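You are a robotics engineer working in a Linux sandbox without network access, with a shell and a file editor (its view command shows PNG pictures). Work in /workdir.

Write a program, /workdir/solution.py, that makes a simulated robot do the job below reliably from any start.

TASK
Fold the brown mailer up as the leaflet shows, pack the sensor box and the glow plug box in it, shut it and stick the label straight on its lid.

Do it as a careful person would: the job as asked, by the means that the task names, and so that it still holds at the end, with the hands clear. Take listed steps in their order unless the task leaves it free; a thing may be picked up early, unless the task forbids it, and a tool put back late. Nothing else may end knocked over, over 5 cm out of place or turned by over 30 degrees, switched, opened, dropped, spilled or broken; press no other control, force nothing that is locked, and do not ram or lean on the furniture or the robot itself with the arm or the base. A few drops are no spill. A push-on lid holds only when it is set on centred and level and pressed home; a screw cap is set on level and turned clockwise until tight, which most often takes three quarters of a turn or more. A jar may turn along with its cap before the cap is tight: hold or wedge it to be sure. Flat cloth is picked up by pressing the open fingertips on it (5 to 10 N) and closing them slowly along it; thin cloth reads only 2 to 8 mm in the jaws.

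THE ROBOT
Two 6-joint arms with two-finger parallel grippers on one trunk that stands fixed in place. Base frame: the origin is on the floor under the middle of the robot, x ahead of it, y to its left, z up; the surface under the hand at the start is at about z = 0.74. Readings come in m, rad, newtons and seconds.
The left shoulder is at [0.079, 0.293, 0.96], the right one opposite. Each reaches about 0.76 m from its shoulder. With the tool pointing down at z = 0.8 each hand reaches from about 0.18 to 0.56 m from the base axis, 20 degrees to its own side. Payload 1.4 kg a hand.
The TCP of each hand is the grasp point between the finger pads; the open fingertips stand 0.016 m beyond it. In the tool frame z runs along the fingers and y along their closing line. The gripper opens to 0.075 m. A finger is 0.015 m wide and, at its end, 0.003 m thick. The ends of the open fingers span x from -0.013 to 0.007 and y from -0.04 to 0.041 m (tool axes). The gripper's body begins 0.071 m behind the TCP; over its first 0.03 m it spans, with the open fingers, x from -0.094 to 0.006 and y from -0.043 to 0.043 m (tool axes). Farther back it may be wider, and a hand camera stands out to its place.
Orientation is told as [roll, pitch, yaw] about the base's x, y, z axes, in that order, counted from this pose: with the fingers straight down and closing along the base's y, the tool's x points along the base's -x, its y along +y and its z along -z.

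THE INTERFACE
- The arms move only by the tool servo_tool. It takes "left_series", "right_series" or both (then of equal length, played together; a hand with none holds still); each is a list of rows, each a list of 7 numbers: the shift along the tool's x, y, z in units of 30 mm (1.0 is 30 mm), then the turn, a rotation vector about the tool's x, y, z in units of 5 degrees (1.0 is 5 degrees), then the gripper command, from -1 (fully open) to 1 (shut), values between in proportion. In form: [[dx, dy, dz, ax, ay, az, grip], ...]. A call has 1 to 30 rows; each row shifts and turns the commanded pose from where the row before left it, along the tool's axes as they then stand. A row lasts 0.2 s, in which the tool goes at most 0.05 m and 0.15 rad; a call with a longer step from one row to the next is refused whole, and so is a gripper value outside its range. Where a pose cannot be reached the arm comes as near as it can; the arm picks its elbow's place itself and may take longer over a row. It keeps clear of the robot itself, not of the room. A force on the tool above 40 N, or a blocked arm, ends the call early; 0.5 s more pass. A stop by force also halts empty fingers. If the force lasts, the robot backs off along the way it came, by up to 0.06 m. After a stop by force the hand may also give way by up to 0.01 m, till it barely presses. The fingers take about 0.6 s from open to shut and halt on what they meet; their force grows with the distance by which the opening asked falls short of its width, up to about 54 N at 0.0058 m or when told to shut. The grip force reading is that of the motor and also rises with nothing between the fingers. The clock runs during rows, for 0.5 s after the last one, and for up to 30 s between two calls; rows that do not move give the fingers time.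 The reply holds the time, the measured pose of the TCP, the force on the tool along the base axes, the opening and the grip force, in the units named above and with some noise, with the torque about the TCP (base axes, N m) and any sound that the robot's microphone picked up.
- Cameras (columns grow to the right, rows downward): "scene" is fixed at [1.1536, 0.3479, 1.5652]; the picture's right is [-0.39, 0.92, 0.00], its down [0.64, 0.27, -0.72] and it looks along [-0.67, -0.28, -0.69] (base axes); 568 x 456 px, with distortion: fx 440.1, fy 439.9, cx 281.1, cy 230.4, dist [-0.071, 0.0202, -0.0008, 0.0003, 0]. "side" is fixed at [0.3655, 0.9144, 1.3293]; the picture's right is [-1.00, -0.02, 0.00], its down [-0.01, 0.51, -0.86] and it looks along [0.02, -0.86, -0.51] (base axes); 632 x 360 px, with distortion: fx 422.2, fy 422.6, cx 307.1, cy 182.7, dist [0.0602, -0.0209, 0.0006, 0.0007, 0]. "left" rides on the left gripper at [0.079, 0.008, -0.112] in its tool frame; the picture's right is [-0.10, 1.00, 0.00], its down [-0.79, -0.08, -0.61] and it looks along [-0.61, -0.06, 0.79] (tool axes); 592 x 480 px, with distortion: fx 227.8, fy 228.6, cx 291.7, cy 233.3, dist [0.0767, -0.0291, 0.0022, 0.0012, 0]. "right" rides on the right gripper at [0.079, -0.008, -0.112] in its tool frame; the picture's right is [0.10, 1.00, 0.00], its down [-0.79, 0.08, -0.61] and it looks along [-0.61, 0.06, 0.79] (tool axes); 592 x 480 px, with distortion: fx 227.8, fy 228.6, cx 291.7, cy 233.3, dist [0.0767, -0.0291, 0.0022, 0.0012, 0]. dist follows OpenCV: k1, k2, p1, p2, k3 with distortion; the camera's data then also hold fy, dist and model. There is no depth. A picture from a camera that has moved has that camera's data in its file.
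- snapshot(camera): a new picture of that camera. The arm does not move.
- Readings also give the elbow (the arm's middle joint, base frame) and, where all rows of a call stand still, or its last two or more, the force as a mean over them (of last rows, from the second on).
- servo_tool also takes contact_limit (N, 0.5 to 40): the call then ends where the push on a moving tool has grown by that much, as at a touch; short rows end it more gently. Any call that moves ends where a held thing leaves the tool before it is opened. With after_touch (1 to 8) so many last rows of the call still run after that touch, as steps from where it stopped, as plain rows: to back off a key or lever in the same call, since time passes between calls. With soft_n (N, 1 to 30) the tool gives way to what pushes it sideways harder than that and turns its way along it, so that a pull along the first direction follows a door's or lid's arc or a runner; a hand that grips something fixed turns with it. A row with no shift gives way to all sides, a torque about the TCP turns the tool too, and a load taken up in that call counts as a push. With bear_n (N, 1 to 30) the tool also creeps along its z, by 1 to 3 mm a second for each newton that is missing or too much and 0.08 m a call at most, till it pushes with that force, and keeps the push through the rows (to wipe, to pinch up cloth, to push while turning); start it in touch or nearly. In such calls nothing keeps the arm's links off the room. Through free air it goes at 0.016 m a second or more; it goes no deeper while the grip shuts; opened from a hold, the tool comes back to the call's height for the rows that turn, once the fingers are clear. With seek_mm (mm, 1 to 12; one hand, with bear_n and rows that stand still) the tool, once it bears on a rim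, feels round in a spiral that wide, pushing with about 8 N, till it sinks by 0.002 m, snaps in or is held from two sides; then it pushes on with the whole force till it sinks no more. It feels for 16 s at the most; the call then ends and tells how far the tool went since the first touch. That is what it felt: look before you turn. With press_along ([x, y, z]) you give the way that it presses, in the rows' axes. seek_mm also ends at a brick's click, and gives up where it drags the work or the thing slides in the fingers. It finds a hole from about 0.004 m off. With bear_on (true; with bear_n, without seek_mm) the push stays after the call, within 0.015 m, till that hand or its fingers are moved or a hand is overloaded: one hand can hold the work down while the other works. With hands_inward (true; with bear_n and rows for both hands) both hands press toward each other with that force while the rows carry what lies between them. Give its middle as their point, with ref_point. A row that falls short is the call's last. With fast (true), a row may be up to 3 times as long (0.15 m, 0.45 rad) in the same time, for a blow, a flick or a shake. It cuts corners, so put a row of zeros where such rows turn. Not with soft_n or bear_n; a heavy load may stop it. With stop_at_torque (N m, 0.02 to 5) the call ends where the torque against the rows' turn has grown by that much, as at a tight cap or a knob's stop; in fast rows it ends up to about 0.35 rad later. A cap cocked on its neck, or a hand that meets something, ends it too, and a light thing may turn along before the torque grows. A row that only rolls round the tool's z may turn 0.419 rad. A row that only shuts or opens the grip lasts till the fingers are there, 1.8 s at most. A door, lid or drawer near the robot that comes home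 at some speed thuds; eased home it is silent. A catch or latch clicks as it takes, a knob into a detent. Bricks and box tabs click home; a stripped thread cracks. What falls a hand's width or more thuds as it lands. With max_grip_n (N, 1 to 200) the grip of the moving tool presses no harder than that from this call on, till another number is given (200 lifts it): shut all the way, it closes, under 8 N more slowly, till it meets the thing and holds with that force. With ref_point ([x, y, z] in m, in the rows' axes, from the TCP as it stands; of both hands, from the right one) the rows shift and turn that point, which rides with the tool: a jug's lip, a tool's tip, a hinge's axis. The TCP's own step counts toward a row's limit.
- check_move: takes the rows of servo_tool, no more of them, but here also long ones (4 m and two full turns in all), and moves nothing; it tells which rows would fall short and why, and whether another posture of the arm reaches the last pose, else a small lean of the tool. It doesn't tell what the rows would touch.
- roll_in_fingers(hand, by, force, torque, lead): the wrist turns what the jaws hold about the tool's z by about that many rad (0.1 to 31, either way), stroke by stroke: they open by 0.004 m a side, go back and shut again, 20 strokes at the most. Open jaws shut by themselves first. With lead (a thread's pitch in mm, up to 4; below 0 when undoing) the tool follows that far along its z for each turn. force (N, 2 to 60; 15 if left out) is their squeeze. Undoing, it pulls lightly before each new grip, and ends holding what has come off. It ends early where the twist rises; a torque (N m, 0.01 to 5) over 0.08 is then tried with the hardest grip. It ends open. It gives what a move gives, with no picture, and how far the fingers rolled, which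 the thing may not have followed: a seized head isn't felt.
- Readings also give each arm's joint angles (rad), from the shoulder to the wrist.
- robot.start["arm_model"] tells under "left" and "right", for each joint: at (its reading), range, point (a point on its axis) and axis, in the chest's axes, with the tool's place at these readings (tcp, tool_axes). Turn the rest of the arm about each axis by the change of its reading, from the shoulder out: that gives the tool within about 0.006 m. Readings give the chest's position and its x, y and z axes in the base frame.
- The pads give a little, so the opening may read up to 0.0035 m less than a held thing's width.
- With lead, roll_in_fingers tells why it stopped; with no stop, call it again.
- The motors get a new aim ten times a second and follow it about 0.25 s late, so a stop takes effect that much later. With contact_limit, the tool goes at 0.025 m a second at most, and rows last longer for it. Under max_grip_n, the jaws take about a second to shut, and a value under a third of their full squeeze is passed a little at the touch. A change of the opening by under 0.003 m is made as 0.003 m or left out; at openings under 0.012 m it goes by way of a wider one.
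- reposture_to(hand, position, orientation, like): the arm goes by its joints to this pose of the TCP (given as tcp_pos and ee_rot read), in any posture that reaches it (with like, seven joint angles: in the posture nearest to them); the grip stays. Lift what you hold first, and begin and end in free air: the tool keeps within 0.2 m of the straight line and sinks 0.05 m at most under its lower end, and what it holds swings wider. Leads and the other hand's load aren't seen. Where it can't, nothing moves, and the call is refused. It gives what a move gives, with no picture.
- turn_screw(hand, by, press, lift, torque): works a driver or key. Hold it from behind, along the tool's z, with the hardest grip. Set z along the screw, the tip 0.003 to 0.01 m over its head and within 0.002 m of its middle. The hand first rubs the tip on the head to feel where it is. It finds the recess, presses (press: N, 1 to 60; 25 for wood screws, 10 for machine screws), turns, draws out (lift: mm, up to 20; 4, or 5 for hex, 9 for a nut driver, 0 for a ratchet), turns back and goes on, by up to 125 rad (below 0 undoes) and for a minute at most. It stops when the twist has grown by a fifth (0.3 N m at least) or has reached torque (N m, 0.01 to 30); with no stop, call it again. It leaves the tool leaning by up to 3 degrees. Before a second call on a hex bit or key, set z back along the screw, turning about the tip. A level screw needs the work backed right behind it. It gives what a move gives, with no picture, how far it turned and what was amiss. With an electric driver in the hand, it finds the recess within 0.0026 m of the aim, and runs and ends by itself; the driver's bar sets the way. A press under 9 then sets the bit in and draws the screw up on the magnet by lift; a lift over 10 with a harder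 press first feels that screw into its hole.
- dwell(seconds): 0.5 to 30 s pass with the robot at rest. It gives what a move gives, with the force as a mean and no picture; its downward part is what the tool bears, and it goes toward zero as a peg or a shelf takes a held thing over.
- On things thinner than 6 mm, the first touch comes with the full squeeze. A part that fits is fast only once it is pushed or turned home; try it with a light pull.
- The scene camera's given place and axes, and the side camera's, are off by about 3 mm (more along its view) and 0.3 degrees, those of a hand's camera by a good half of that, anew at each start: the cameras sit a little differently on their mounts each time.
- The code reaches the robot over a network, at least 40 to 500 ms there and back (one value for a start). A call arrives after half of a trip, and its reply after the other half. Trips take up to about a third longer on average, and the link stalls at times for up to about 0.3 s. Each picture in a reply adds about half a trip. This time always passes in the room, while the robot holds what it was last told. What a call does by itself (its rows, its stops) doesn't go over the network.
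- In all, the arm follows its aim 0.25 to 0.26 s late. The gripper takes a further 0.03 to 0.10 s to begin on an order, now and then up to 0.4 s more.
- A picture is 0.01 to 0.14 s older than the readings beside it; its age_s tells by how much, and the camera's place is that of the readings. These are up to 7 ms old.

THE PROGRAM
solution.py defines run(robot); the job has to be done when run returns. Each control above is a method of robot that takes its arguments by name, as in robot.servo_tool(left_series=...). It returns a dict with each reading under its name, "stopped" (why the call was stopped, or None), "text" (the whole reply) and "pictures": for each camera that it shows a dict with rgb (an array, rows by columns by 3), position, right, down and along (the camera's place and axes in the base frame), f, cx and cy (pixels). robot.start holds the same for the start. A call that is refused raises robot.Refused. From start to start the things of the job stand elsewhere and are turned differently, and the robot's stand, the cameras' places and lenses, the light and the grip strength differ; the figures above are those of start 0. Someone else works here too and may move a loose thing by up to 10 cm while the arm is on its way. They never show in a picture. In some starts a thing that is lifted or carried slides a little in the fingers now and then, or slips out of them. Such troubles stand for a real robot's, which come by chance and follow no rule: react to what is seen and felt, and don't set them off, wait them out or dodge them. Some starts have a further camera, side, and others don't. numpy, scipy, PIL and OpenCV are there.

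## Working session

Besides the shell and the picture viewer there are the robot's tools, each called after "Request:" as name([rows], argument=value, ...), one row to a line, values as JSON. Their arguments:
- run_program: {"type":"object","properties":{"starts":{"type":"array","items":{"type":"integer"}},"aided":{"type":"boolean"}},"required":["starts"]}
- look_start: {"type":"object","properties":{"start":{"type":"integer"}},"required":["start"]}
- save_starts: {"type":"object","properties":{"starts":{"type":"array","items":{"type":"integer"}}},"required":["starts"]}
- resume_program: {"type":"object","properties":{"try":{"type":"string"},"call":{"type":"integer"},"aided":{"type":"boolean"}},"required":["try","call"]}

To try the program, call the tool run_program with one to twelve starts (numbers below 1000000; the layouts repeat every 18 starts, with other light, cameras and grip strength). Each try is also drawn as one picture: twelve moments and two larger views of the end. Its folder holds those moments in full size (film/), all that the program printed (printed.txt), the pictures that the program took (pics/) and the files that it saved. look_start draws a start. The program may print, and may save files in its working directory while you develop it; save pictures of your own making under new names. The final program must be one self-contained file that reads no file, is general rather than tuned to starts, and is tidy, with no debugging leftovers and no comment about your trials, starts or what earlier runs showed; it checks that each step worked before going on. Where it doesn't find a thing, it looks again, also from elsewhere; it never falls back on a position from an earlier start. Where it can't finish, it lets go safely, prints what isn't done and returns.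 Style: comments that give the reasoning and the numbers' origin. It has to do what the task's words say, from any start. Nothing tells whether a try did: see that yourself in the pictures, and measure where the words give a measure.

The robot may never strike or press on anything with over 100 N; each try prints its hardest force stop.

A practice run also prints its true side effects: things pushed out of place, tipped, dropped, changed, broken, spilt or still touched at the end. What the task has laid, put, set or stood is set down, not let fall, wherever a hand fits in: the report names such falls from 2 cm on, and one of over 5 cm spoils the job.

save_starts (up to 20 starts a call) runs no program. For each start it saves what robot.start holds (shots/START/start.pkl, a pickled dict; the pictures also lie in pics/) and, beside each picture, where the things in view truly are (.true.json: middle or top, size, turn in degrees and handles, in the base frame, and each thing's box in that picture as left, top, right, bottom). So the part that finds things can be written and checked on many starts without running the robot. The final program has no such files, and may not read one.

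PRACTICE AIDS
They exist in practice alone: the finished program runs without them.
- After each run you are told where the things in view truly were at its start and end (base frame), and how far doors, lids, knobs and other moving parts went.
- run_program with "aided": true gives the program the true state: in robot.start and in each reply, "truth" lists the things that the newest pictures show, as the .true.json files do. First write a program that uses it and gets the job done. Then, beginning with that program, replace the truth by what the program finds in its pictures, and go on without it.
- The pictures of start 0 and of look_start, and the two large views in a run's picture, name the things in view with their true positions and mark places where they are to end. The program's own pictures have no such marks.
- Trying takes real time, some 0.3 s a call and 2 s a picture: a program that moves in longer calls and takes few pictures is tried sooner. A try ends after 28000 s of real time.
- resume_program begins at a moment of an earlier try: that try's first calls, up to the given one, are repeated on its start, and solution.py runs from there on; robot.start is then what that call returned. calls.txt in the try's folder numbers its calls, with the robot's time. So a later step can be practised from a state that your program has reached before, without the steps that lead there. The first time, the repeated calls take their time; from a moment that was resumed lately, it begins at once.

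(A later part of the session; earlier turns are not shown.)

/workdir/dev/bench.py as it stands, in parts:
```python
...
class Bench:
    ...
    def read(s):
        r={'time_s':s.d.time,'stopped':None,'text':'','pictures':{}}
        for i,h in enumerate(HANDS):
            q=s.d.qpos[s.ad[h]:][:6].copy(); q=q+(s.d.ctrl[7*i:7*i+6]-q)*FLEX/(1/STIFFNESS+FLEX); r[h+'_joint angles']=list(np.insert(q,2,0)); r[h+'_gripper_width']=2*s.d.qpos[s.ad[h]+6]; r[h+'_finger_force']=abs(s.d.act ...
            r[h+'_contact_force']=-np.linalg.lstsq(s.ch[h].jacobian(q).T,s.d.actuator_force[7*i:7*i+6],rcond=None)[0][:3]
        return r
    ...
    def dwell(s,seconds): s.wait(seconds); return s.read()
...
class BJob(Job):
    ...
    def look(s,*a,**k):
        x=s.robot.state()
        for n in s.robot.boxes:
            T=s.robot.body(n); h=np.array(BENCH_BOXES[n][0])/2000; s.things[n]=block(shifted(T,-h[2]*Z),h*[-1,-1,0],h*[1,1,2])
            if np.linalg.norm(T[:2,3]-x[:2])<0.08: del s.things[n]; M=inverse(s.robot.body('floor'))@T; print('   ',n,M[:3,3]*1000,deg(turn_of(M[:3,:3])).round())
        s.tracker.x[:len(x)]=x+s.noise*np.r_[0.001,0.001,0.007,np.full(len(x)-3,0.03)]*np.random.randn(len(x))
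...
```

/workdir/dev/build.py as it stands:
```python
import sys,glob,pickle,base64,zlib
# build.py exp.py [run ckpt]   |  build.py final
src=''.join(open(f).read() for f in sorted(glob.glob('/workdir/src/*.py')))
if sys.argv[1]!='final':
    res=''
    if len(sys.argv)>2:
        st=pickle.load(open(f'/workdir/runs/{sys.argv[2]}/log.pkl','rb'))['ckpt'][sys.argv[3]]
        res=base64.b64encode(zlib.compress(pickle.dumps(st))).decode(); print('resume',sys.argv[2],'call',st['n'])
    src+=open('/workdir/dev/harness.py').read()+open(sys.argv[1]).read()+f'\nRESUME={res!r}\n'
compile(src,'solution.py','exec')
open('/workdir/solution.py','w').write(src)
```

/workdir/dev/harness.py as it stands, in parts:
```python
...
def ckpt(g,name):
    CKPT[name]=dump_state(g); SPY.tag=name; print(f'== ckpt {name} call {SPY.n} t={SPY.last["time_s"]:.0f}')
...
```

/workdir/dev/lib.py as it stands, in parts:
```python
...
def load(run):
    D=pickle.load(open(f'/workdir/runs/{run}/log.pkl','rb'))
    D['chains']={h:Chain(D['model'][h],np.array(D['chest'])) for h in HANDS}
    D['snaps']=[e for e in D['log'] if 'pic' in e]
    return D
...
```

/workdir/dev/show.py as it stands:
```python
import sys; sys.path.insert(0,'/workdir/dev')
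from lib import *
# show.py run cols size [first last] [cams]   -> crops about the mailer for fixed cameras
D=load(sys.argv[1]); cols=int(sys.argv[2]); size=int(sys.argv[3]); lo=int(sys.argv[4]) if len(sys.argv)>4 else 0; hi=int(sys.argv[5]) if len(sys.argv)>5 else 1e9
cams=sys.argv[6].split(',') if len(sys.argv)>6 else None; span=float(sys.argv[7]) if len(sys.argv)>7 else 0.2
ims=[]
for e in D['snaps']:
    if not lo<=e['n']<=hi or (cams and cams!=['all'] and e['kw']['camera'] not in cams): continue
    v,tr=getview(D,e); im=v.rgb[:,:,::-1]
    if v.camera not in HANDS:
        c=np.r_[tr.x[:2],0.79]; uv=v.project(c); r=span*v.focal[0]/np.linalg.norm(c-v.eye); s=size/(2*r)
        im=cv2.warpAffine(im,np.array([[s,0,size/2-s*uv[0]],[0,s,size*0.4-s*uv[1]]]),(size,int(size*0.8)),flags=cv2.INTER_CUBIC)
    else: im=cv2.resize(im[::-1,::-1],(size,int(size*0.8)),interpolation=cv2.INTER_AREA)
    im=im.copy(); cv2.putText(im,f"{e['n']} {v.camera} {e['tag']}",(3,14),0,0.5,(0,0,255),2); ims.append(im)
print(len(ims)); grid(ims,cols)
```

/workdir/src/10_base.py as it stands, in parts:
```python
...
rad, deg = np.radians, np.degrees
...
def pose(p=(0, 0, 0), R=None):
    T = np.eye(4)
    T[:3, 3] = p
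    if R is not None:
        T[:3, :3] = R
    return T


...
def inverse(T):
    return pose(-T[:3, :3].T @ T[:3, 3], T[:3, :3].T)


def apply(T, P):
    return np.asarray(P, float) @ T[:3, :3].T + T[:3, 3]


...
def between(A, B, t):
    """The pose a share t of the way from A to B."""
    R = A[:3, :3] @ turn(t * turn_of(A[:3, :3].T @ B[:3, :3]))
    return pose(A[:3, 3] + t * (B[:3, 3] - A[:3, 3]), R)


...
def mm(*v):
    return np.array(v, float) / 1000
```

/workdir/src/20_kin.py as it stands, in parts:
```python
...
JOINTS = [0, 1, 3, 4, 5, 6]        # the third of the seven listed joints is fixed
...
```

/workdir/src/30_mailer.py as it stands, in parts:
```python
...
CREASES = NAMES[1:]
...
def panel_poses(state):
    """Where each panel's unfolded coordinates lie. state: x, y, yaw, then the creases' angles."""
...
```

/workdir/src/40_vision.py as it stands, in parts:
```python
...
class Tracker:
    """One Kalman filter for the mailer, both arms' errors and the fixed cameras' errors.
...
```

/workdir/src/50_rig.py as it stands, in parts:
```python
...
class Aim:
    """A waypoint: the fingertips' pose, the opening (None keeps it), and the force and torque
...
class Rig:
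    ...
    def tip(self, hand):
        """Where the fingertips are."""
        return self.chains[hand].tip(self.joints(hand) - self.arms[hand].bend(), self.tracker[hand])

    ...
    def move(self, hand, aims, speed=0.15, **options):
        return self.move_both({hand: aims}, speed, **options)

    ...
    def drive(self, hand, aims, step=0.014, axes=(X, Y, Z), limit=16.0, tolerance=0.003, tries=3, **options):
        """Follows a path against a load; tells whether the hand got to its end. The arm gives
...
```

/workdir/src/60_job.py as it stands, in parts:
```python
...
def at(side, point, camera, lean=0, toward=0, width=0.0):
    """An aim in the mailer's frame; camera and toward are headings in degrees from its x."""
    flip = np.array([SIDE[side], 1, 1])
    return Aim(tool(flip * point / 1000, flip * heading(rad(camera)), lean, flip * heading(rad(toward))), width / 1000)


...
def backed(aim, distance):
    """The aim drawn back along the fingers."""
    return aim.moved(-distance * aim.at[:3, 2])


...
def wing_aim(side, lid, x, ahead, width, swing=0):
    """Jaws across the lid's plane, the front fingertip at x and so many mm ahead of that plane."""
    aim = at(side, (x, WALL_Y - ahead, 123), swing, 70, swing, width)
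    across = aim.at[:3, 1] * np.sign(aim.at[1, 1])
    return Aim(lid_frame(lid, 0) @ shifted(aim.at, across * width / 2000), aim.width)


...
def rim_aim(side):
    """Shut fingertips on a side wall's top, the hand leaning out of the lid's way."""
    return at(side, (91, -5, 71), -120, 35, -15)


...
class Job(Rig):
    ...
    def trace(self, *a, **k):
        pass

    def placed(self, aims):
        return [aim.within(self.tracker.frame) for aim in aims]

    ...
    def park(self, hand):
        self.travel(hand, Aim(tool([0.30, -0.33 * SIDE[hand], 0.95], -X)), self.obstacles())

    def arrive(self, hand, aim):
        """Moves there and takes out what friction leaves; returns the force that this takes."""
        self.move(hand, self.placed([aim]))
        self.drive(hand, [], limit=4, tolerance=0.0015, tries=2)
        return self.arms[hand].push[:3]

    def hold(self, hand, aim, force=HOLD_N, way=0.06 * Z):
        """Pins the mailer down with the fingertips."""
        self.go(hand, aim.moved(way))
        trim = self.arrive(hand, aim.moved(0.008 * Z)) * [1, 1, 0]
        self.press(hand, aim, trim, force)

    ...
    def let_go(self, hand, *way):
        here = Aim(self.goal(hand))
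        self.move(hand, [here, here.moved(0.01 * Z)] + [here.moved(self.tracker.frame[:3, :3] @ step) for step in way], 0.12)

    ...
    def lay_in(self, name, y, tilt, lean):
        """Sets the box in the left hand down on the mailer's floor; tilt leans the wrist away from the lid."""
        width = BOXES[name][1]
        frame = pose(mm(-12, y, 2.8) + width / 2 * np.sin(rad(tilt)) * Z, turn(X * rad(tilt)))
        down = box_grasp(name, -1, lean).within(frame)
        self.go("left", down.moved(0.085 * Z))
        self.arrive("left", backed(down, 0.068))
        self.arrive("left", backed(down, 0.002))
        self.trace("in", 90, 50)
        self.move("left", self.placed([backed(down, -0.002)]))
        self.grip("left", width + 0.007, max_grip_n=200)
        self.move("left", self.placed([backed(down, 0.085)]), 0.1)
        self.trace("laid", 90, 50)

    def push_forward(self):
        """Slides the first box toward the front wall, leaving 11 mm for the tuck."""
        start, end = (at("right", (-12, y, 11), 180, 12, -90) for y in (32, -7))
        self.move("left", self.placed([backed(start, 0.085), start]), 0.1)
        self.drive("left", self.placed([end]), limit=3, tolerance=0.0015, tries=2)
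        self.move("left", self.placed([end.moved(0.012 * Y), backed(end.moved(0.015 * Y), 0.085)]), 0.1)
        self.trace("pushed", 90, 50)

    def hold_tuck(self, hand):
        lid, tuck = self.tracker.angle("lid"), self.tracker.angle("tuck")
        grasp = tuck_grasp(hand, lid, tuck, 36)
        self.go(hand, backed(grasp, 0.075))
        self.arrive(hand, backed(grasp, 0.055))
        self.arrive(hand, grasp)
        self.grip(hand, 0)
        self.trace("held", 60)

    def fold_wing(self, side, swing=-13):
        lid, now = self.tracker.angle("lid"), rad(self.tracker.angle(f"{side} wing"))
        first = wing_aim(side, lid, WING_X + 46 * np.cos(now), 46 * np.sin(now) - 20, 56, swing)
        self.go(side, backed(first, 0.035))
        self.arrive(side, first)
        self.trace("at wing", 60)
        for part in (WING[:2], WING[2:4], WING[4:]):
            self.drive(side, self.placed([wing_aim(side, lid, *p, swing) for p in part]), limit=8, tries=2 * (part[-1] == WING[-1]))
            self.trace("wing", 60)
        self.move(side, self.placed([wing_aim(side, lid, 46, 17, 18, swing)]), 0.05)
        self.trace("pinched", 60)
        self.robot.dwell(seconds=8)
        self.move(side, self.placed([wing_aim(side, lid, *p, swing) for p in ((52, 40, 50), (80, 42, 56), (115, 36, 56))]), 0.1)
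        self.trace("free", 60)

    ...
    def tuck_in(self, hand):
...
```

Request:
resume_program(try="043_start1", call=472, aided=true)

```text
start 1: the program ran to its end; ended at 799 s after 159 calls; force stops 0; side effects: none; picture: runs/044_start1/film.png
truly, at the start (base frame, m): brown mailer middle [0.471, 0.086, 0.741], turned -44.0 degrees; sensor box middle [0.391, 0.435, 0.75], turned 142.0 degrees; brown mailer inside top [0.473, 0.089, 0.743], turned -44.0 degrees; glow plug box middle [0.525, 0.424, 0.749], turned 44.0 degrees; label middle [0.477, -0.326, 0.815], turned -94.0 degrees; brown mailer front wall middle [0.41, 0.024, 0.741], turned to 0.0 degrees (shut 90.0, open 0.0); brown mailer left front ear middle [0.329, 0.103, 0.741], turned to -0.0 degrees (shut 90.0, open 0.0); brown mailer left inner wall middle [0.326, 0.225, 0.741], turned to 0.0 degrees (shut 90.0, open 0.0); brown mailer left wall top middle [0.353, 0.2, 0.741], turned to 0.0 degrees (shut 90.0, open 0.0); brown mailer left outer wall middle [0.379, 0.174, 0.741], turned to -0.0 degrees (shut 90.0, open 0.0); brown mailer left back ear middle [0.448, 0.227, 0.741], turned to 0.0 degrees (shut 90.0, open 0.0); brown mailer right front ear middle [0.493, -0.055, 0.741], turned to -0.0 degrees (shut 90.0, open 0.0); brown mailer left lid wing middle [0.514, 0.285, 0.741], turned to 0.0 degrees (shut 90.0, open 0.0); brown mailer back wall middle [0.531, 0.149, 0.741], turned to -0.0 degrees (shut 90.0, open 0.0); brown mailer right outer wall middle [0.562, -0.002, 0.741], turned to -0.0 degrees (shut 90.0, open 0.0); brown mailer right wall top middle [0.589, -0.027, 0.741], turned to 0.0 degrees (shut 90.0, open 0.0)
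truly, at the end (base frame, m): brown mailer middle [0.408, 0.013, 0.741], turned -94.0 degrees; sensor box middle [0.428, 0.027, 0.762], turned 86.0 degrees; brown mailer inside top [0.412, 0.012, 0.743], turned -94.0 degrees; glow plug box middle [0.39, 0.026, 0.752], turned -94.0 degrees; label middle [0.477, -0.326, 0.815], turned -94.0 degrees; brown mailer left lid wing middle [0.454, 0.088, 0.865], turned to 99.3 degrees (shut 90.0, open 0.0); brown mailer right wall top middle [0.402, -0.077, 0.809], turned to 82.4 degrees (shut 90.0, open 0.0); brown mailer right front ear middle [0.371, -0.075, 0.774], turned to 89.5 degrees (shut 90.0, open 0.0); brown mailer left wall top middle [0.414, 0.103, 0.809], turned to 80.0 degrees (shut 90.0, open 0.0); brown mailer right inner wall middle [0.402, -0.073, 0.776], turned to 96.9 degrees (shut 90.0, open 0.0); brown mailer right outer wall middle [0.402, -0.081, 0.775], turned to 89.6 degrees (shut 90.0, open 0.0); brown mailer left back ear middle [0.443, 0.101, 0.773], turned to 89.5 degrees (shut 90.0, open 0.0); brown mailer right lid wing middle [0.443, -0.068, 0.865], turned to 97.8 degrees (shut 90.0, open 0.0); brown mailer front wall middle [0.353, 0.016, 0.775], turned to 89.1 degrees (shut 90.0, open 0.0); brown mailer left outer wall middle [0.414, 0.106, 0.775], turned to 89.7 degrees (shut 90.0, open 0.0); brown mailer left inner wall middle [0.413, 0.099, 0.777], turned to 99.3 degrees (shut 90.0, open 0.0)
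truly, parts that move: brown mailer front wall turns from 90 (shut) to 0 (open) degrees: 0 at the start, 0 to 91.1 on the way, 89.1 at the end; brown mailer left front ear turns from 90 (shut) to 0 (open) degrees: -0 at the start, -0 to 90 on the way, 89.5 at the end; brown mailer left inner wall turns from 90 (shut) to 0 (open) degrees: 0 at the start, 0 to 104.5 on the way, 99.3 at the end; brown mailer left wall top turns from 90 (shut) to 0 (open) degrees: 0 at the start, 0 to 87.9 on the way, 80 at the end; brown mailer left outer wall turns from 90 (shut) to 0 (open) degrees: -0 at the start, -0 to 90.4 on the way, 89.7 at the end; brown mailer left back ear turns from 90 (shut) to 0 (open) degrees: 0 at the start, 0 to 89.5 on the way, 89.5 at the end; brown mailer right front ear turns from 90 (shut) to 0 (open) degrees: -0 at the start, -0 to 89.8 on the way, 89.5 at the end; brown mailer left lid wing turns from 90 (shut) to 0 (open) degrees: 0 at the start, 0 to 167 on the way, 99.3 at the end
[474 t=615] look 0.88 (466,2,-77) front=89 back=89 lid=-15 tuck=20 LFE=90 LBE=90 LO=90 LT=81 LI=98 RFE=90 RBE=90 RW=-1 RO=90 RT=82 RI=97 err [ 0.9 -0.7] 0.4
[492 t=633] look 0.73 (403,20,-90) LT=80 LI=99 err [ 0.5 -0.6] -0.4
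    glow plug box [-12. -18.  12.] 0 0
[517 t=667] look 0.55 (396,21,-90)  err [ 0.5 -1. ] 0.0
    sensor box [-15.   18.2  23. ] 2 31
    glow plug box [-12.1 -17.7  12. ] -1 0
[537 t=694] look 0.58 (407,13,-93) lid=-14 err [ 0.4 -0.1] -0.4
== ckpt packed call 537 t=694
[556 t=717] bent  w2.6/2.1 | lid=-17 tuck=99
    sensor box [-15.   18.2  23. ] 2 30
    glow plug box [-12.1 -17.7  13. ] -1 0
[562 t=723] look 0.69 back=90 lid=-11 tuck=49 err [-0.1 -0.5] -0.6
[572 t=732] wing  r off[2.2 3.8 1.6] F[-1.1 -0.5 2.8] w2.6/56.7 | (407,13,-94) front=90 back=91 RW=35 TILT 1 z 0.743
[577 t=736] wing  r off[-0.7 -4.5 -4.7] F[-3.3 1.2 0.5] w2.6/56.7 | front=90 RW=96
[581 t=740] wing  r off[2.6 0.9 0.5] F[-1.6 1.4 1.5] w2.6/41.9 | (407,13,-93) lid=-14 RW=138
[583 t=741] pinched  w2.6/18.2 | lid=-10 RW=164
    sensor box [-15.3  18.   23. ] 2 30
    glow plug box [-11.8 -17.9  12. ] 0 0
[592 t=755] look 0.74 (407,13,-94) RW=98 err [-0.2  0.1] 0.4
[611 t=775] wing  l off[-1.  2.5 -1.1] F[0.2 -1.2 0.9] w56.4/2.6 | front=91 LW=30 TILT 3 z 0.744
[616 t=779] wing  l off[4.1 -5.  1.9] F[1.9 -0.3 0.5] w59.3/2.6 | front=89 lid=-12 LW=100 TILT 1 z 0.742
[620 t=783] wing  l off[0.3 2.5 0.3] F[2.3 1.7 -1.1] w41.9/2.6 | front=88 lid=-14 LW=142
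[622 t=784] pinched  w17.7/2.6 | front=89 lid=-11 tuck=48 LW=167 TILT 1 z 0.742
    sensor box [-15.4  19.   22. ] 0 28
    glow plug box [-11.7 -18.9  12. ] 0 0
[631 t=798] look 0.75 lid=-13 LW=99 err [-0.3 -0.6] -0.1
== ckpt wings call 631 t=798
== ckpt end call 631 t=798
```

```bash
cd /workdir && python3 dev/show.py 044_start1 3 420 510 540 left && python3 - <<'E'
import sys; sys.path.insert(0,'/workdir/dev')
from lib import *
D=load('044_start1'); CH=D['chains']
for e in D['log']:
    if 'x' in e and 'left_joint angles' in e['r'] and 499<=e['n']<=536:
        q=np.array(e['r']['left_joint angles'])[JOINTS]; tr=Tracker(CH); tr.x=e['x']; M=inverse(tr.frame)
        a=(M@CH['left'].tip(q,tr['left']))[:3,3]*1000; b=(M@CH['left'].tip(e['qd']['left'],tr['left']))[:3,3]*1000
        if abs(a[0])<60: print(e['n'],a.round(),b.round(),(M[:3,:3]@e['push']['left'][:3]).round(1),round(e['r']['left_gripper_width']*1000),e['r']['left_finger_force'])
E
```

```text
2
500 [-12.  -2.  92.] [-12.   1.  97.] [0. 0. 0.] 29 12.0
501 [-26. -13.  74.] [-24.  -8.  78.] [0. 0. 0.] 29 11.2
502 [-26. -11.  76.] [-24.  -9.  78.] [0.  0.2 1.1] 29 11.6
503 [-24. -10.  77.] [-24.  -9.  78.] [0.1 0.3 1.8] 29 11.4
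504 [-14.  -5.  10.] [-12.   1.  14.] [0. 0. 0.] 29 11.9
505 [-10.   0.  13.] [-12.   1.  14.] [-0.1  0.4  0.7] 29 11.7
506 [-10.   2.  13.] [-12.   1.  14.] [-0.4  0.5  1. ] 29 11.8
507 [-11.   0.  10.] [-12.   1.  10.] [0. 0. 0.] 29 11.7
508 [-10.   0.  10.] [-12.   1.  10.] [0. 0. 0.] 37 0.0
509 [-27. -11.  95.] [-27. -11.  95.] [0. 0. 0.] 37 0.1
510 [-16.  27.   8.] [-12.  32.  11.] [0. 0. 0.] 0 40.7
511 [-13.  21.   9.] [-12.  19.  11.] [0.2 0.4 0.4] 0 40.4
512 [-9.  8. 15.] [-12.   6.  11.] [ 0.3 -0.1  1.3] 0 40.3
513 [-9. -2. 15.] [-12.  -7.  11.] [ 0.1  0.2 -0.1] 0 40.5
514 [-11.  -3.  13.] [-12.  -7.  11.] [-0.  -0.1 -0.8] 0 40.8
515 [-12.  -5.  13.] [-12.  -7.  11.] [ 0.  -0.5 -1.2] 0 40.6
516 [-13.  -9.  96.] [-12. -10.  94.] [0. 0. 0.] 0 40.9
527 [-10.  19.  98.] [-12.  22. 101.] [0. 0. 0.] 41 11.0
528 [-14.  -3.  73.] [-12.   2.  81.] [0. 0. 0.] 41 12.7
529 [-13.   1.  83.] [-12.   2.  81.] [ 0.  -0.1  2.1] 41 12.1
530 [-12.   2.  82.] [-12.   2.  81.] [0.1 0.3 1.2] 41 11.6
531 [-9. 22. 32.] [-12.  21.  18.] [0. 0. 0.] 42 9.4
532 [-10.  22.  30.] [-12.  21.  18.] [-0.   1.4 -3.7] 42 10.5
533 [-9. 23. 31.] [-12.  21.  18.] [ 0.   1.4 -3.7] 42 10.5
534 [-9. 23. 31.] [-12.  22.  14.] [0. 0. 0.] 42 9.8
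535 [-8. 24. 29.] [-12.  22.  14.] [0. 0. 0.] 49 0.1
536 [-14.  -4.  97.] [-12.  -3.  97.] [0. 0. 0.] 49 0.1
```

View /workdir/tmp/a.png

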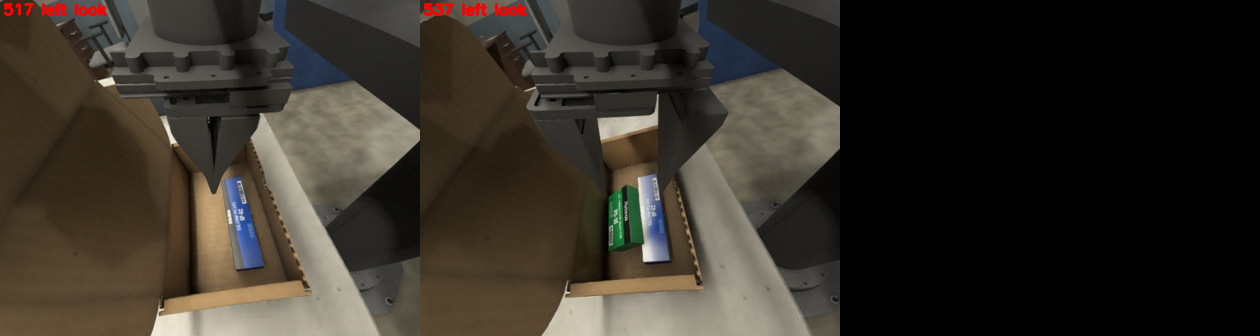

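```bash
cd /workdir && python3 - <<'E'
s=open('src/60_job.py').read()
old=s[s.index("    def push_forward"):s.index("    def hold_tuck")]
s=s.replace(old,'''    def push_forward(self):
        """Spreads the jaws between the first box and the back wall, which leaves 7 mm for the tuck.

        A plain push would slide the light mailer along."""
        start, end = (at("right", (-9, y, 12), 180, 12, -90, width) for y, width in ((33, 0), (17, 54)))
        self.move("left", self.placed([backed(start, 0.085), start]), 0.1)
        self.arrive("left", start)
        self.move("left", self.placed([Aim(between(start.at, end.at, t), t * end.width) for t in np.linspace(0.2, 1, 7)]), 0.05)
        self.drive("left", [], limit=3, tolerance=0.0015, tries=2)
        self.trace("spread", 90, 50)
        self.move("left", self.placed([Aim(end.at, 0.03), backed(Aim(end.at), 0.085)]), 0.1)
        self.trace("pushed", 90, 50)

''').replace("pose(mm(-12, y, 2.8)","pose(mm(-9, y, 2.8)").replace("wing_aim(side, lid, 46, 17, 18, swing)","wing_aim(side, lid, 46, 20, 21.5, swing)")
open('src/60_job.py','w').write(s)
E
cat > dev/x9.py <<'E'
def experiment(g):
    g.film=('scene',); g.show=('tuck','pinch','shut','free')
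    g.hold('left',rim_aim('left'),20,mm(-25,0,35))
    g.tuck_in('right'); g.let_go('left',mm(-25,0,35)); g.park('left'); g.park('right'); g.look(); g.robot.dwell(seconds=30); g.look('scene'); ckpt(g,'shut')
E
python3 dev/build.py dev/x9.py 044_start1 end
```

```text
resume 044_start1 call 631
```

Request:
resume_program(try="044_start1", call=631, aided=true)

```text
start 1: the program ran to its end; ended at 906 s after 55 calls; force stops 0; side effects: none; picture: runs/045_start1/film.png
truly, at the start (base frame, m): brown mailer middle [0.471, 0.086, 0.741], turned -44.0 degrees; sensor box middle [0.391, 0.435, 0.75], turned 142.0 degrees; brown mailer inside top [0.473, 0.089, 0.743], turned -44.0 degrees; glow plug box middle [0.525, 0.424, 0.749], turned 44.0 degrees; label middle [0.477, -0.326, 0.815], turned -94.0 degrees; brown mailer front wall middle [0.41, 0.024, 0.741], turned to 0.0 degrees (shut 90.0, open 0.0); brown mailer left front ear middle [0.329, 0.103, 0.741], turned to -0.0 degrees (shut 90.0, open 0.0); brown mailer left inner wall middle [0.326, 0.225, 0.741], turned to 0.0 degrees (shut 90.0, open 0.0); brown mailer left wall top middle [0.353, 0.2, 0.741], turned to 0.0 degrees (shut 90.0, open 0.0); brown mailer left outer wall middle [0.379, 0.174, 0.741], turned to -0.0 degrees (shut 90.0, open 0.0); brown mailer left back ear middle [0.448, 0.227, 0.741], turned to 0.0 degrees (shut 90.0, open 0.0); brown mailer right front ear middle [0.493, -0.055, 0.741], turned to -0.0 degrees (shut 90.0, open 0.0); brown mailer left lid wing middle [0.514, 0.285, 0.741], turned to 0.0 degrees (shut 90.0, open 0.0); brown mailer back wall middle [0.531, 0.149, 0.741], turned to -0.0 degrees (shut 90.0, open 0.0); brown mailer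 right outer wall middle [0.562, -0.002, 0.741], turned to -0.0 degrees (shut 90.0, open 0.0); brown mailer right wall top middle [0.589, -0.027, 0.741], turned to 0.0 degrees (shut 90.0, open 0.0)
truly, at the end (base frame, m): brown mailer middle [0.41, 0.013, 0.741], turned -92.0 degrees; sensor box middle [0.436, 0.026, 0.753], turned 88.0 degrees; brown mailer inside top [0.414, 0.013, 0.743], turned -92.0 degrees; glow plug box middle [0.375, 0.024, 0.752], turned -90.0 degrees; label middle [0.477, -0.326, 0.815], turned -94.0 degrees; label feeder middle [0.52, -0.329, 0.777], turned -94.0 degrees; brown mailer left lid wing middle [0.43, 0.09, 0.853], turned to 100.2 degrees (shut 90.0, open 0.0); brown mailer left wall top middle [0.413, 0.103, 0.809], turned to 80.0 degrees (shut 90.0, open 0.0); brown mailer right lid wing middle [0.424, -0.066, 0.853], turned to 97.6 degrees (shut 90.0, open 0.0); brown mailer left outer wall middle [0.413, 0.107, 0.775], turned to 89.7 degrees (shut 90.0, open 0.0); brown mailer right wall top middle [0.406, -0.077, 0.809], turned to 82.4 degrees (shut 90.0, open 0.0); brown mailer left inner wall middle [0.413, 0.1, 0.777], turned to 99.3 degrees (shut 90.0, open 0.0); brown mailer left back ear middle [0.443, 0.102, 0.774], turned to 89.5 degrees (shut 90.0, open 0.0); brown mailer right outer wall middle [0.406, -0.08, 0.775], turned to 89.6 degrees (shut 90.0, open 0.0); brown mailer right inner wall middle [0.406, -0.073, 0.776], turned to 97.0 degrees (shut 90.0, open 0.0); brown mailer tuck flap middle [0.409, 0.013, 0.92], turned to 54.6 degrees (shut 90.0, open 0.0)
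truly, parts that move: brown mailer front wall turns from 90 (shut) to 0 (open) degrees: 0 at the start, 0 to 91.1 on the way, 89.3 at the end; brown mailer left front ear turns from 90 (shut) to 0 (open) degrees: -0 at the start, -0 to 89.5 on the way, 89.5 at the end; brown mailer left inner wall turns from 90 (shut) to 0 (open) degrees: 0 at the start, 0 to 99.7 on the way, 99.3 at the end; brown mailer left wall top turns from 90 (shut) to 0 (open) degrees: 0 at the start, 0 to 81.3 on the way, 80 at the end; brown mailer left outer wall turns from 90 (shut) to 0 (open) degrees: -0 at the start, -0 to 90.1 on the way, 89.7 at the end; brown mailer left back ear turns from 90 (shut) to 0 (open) degrees: 0 at the start, 0 to 89.5 on the way, 89.5 at the end; brown mailer right front ear turns from 90 (shut) to 0 (open) degrees: -0 at the start, -0 to -0 on the way, -0 at the end; brown mailer left lid wing turns from 90 (shut) to 0 (open) degrees: 0 at the start, 0 to 168.8 on the way, 100.2 at the end
[652 t=821] tuck  l off[0.3 1.5 0.8] F[ 0.  0. -20.] r off[-0.8 2.2 2.4] F[0.6 -0.6 1. ] w0.0/73.3 | (406,13,-94) front=89 back=91 lid=18 tuck=69 LFE=90 LBE=90 LW=100 LO=90 LT=80 LI=99 RFE=90 RBE=90 RW=98 RO=90 RT=82 RI=97
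[659 t=826] tuck  l off[0.3 1.5 0.8] F[ 0.  0. -20.] r off[1.6 0.3 -0. ] F[-0.4 0.9 -0.7] w0.0/73.6 | lid=10 tuck=93
[661 t=827] tuck  l off[0.3 1.5 0.8] F[ 0.  0. -20.] r off[1.3 -2.2 0.8] F[-0.7 0.9 -0.8] w0.0/73.6 | tuck=97
[664 t=828] tuck  l off[0.3 1.5 0.8] F[ 0.  0. -20.] r off[1.9 -0.4 -1.7] F[-1.6 2.7 -2. ] w0.0/73.6 | lid=4 tuck=110
[666 t=830] pinch  l off[0.3 1.5 0.8] F[ 0.  0. -20.] r off[1.  3.3 12.2] F[-1.6 2.7 -2. ] w0.0/62.1 | lid=9 tuck=115
[668 t=830] pinch  l off[0.3 1.5 0.8] F[ 0.  0. -20.] r off[3.9 2.9 17.7] F[-1.6 2.7 -2. ] w0.0/40.8 | lid=23
[670 t=832] pinch  l off[0.1 1.6 0.6] F[ 0.  0. -20.] r off[7.1 -2.7 6.7] F[-1.6 2.7 -2. ] w0.0/26.0 | lid=42
[672 t=834] shut  l off[0.1 1.9 1. ] F[ 0.  0. -20.] r off[ 6.2 -12.9 -14.5] F[0. 0. -2.] w0.0/40.3 | (410,13,-92) lid=18 tuck=66
[674 t=836] shut  l off[0.1 1.9 1. ] F[ 0.  0. -20.] r off[ 6.4 -16.1 -23.1] F[0. 0. -8.] w0.0/43.4 | 
[677 t=866] free  l off[0.1 1.9 1. ] F[ 0.  0. -20.] w0.0/43.4 | lid=15 tuck=54
    sensor box [-13.9  25.5  13. ] 0 0
    glow plug box [ -9.8 -35.4  12. ] 2 0
[684 t=875] look 0.76  err [-0.  -0.1] -0.4
    sensor box [-13.9  25.5  13. ] 0 0
    glow plug box [ -9.8 -35.4  12. ] 2 0
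[686 t=906] look 0.84  err [ 0.3 -0.4] -0.4
== ckpt shut call 686 t=906
== ckpt end call 686 t=906
```

```bash
cd /workdir && python3 dev/show.py 045_start1 3 460 650 675 scene 0.17
```

```text
9
```

View /workdir/tmp/a.png

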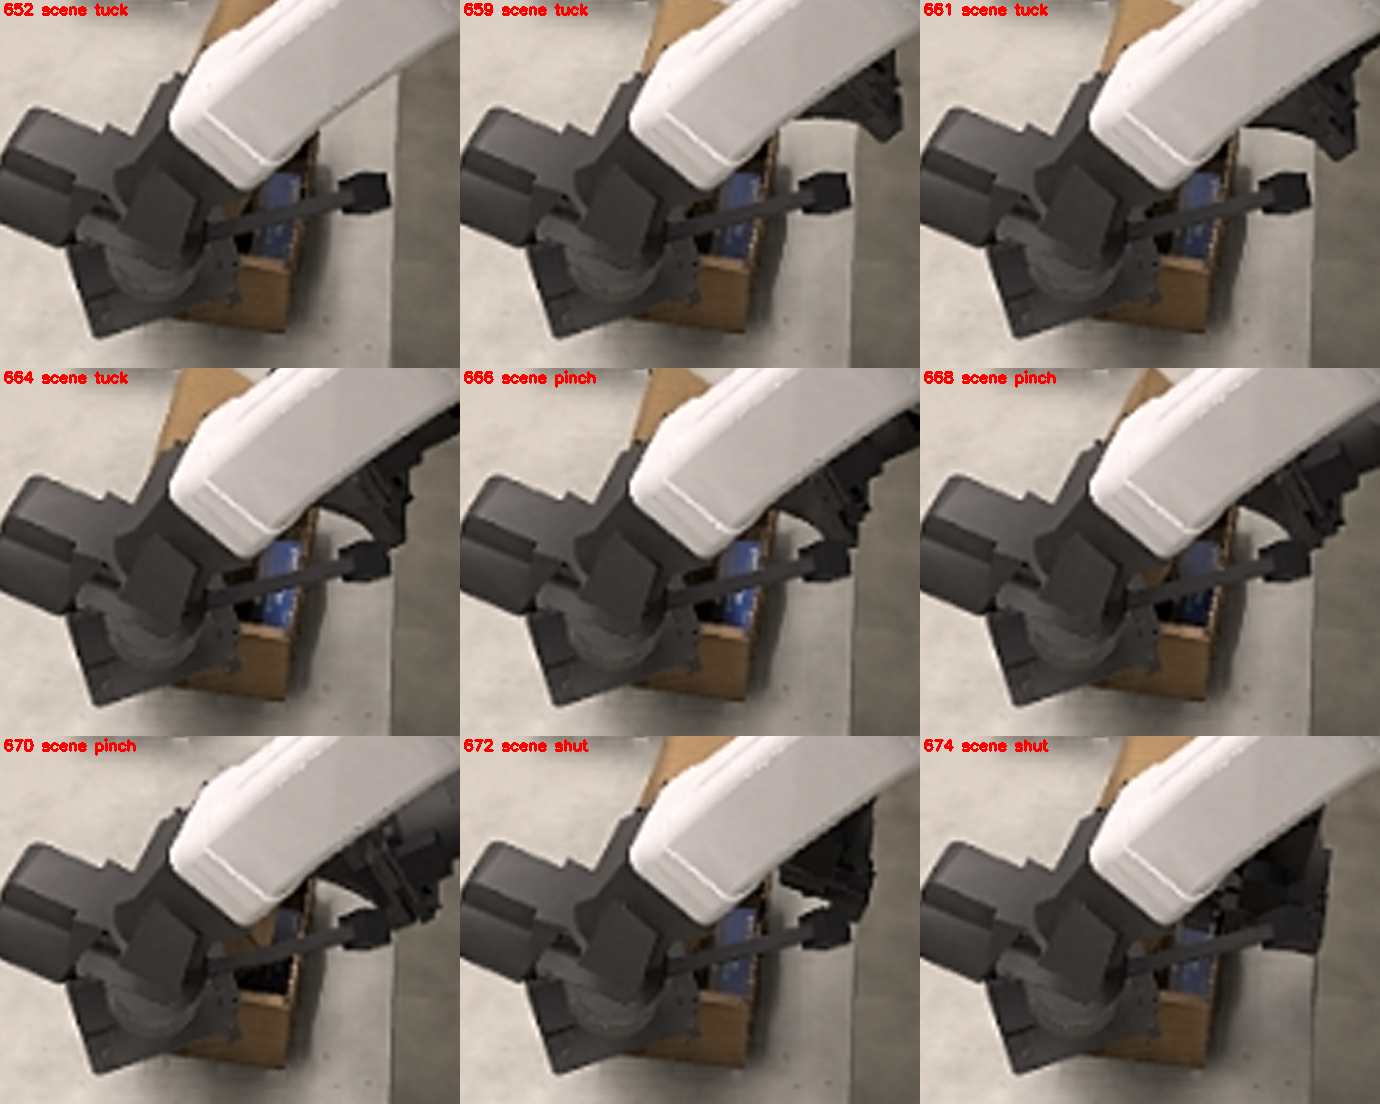

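```bash
cd /workdir && cat > dev/rel.py <<'E'
import sys; sys.path.insert(0,'/workdir/dev')
from lib import *
# rel.py run hand panel first last : both fingertips in a panel's true frame
TRUE={n:'brown mailer '+{'front':'front wall','back':'back wall','tuck':'tuck flap'}.get(n,n).replace('outer','outer wall').replace('inner','inner wall').replace('top','wall top').replace('wing','lid wing') for n in CREASES}
D=load(sys.argv[1]); h=sys.argv[2]; T={}
for e in D['snaps']:
    for t in e['truth'] or []: T[t['name']]=t
    if not int(sys.argv[4])<=e['n']<=int(sys.argv[5]): continue
    m=T['brown mailer']; x=np.r_[m['centre'][:2],rad(m['yaw']),[rad(T.get(TRUE[n],{}).get('now',0)) for n in CREASES]]
    tr=Tracker(D['chains']); tr.x=e['x']; H=D['chains'][h].tip(e['q'][h],tr[h]); P=panel_poses(x)
    tips=apply(H,np.array([[0,1,0],[0,-1,0]])*e['w'][h]/2)
    print(e['n'],e['tag'],*[(apply(inverse(P[n]),tips)*1000).round().astype(int).tolist() for n in sys.argv[3].split(',')],[round(deg(x[3+CREASES.index(n)])) for n in ('back','lid','tuck')])
E
python3 dev/rel.py 045_start1 right tuck 640 675
```

```text
652 tuck [[15, 284, -4], [23, 221, -41]] [91, 18, 69]
659 tuck [[17, 333, 32], [24, 267, -1]] [91, 10, 93]
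661 tuck [[16, 332, 33], [23, 267, -1]] [91, 10, 97]
664 tuck [[17, 329, 36], [24, 265, 0]] [91, 4, 110]
666 pinch [[15, 323, 23], [23, 266, 0]] [91, 9, 115]
668 pinch [[18, 304, 8], [23, 264, 2]] [91, 23, 115]
670 pinch [[22, 287, -1], [25, 261, 4]] [91, 42, 115]
672 shut [[19, 318, 103], [20, 280, 89]] [91, 18, 66]
674 shut [[19, 329, 136], [20, 286, 127]] [91, 18, 66]
```

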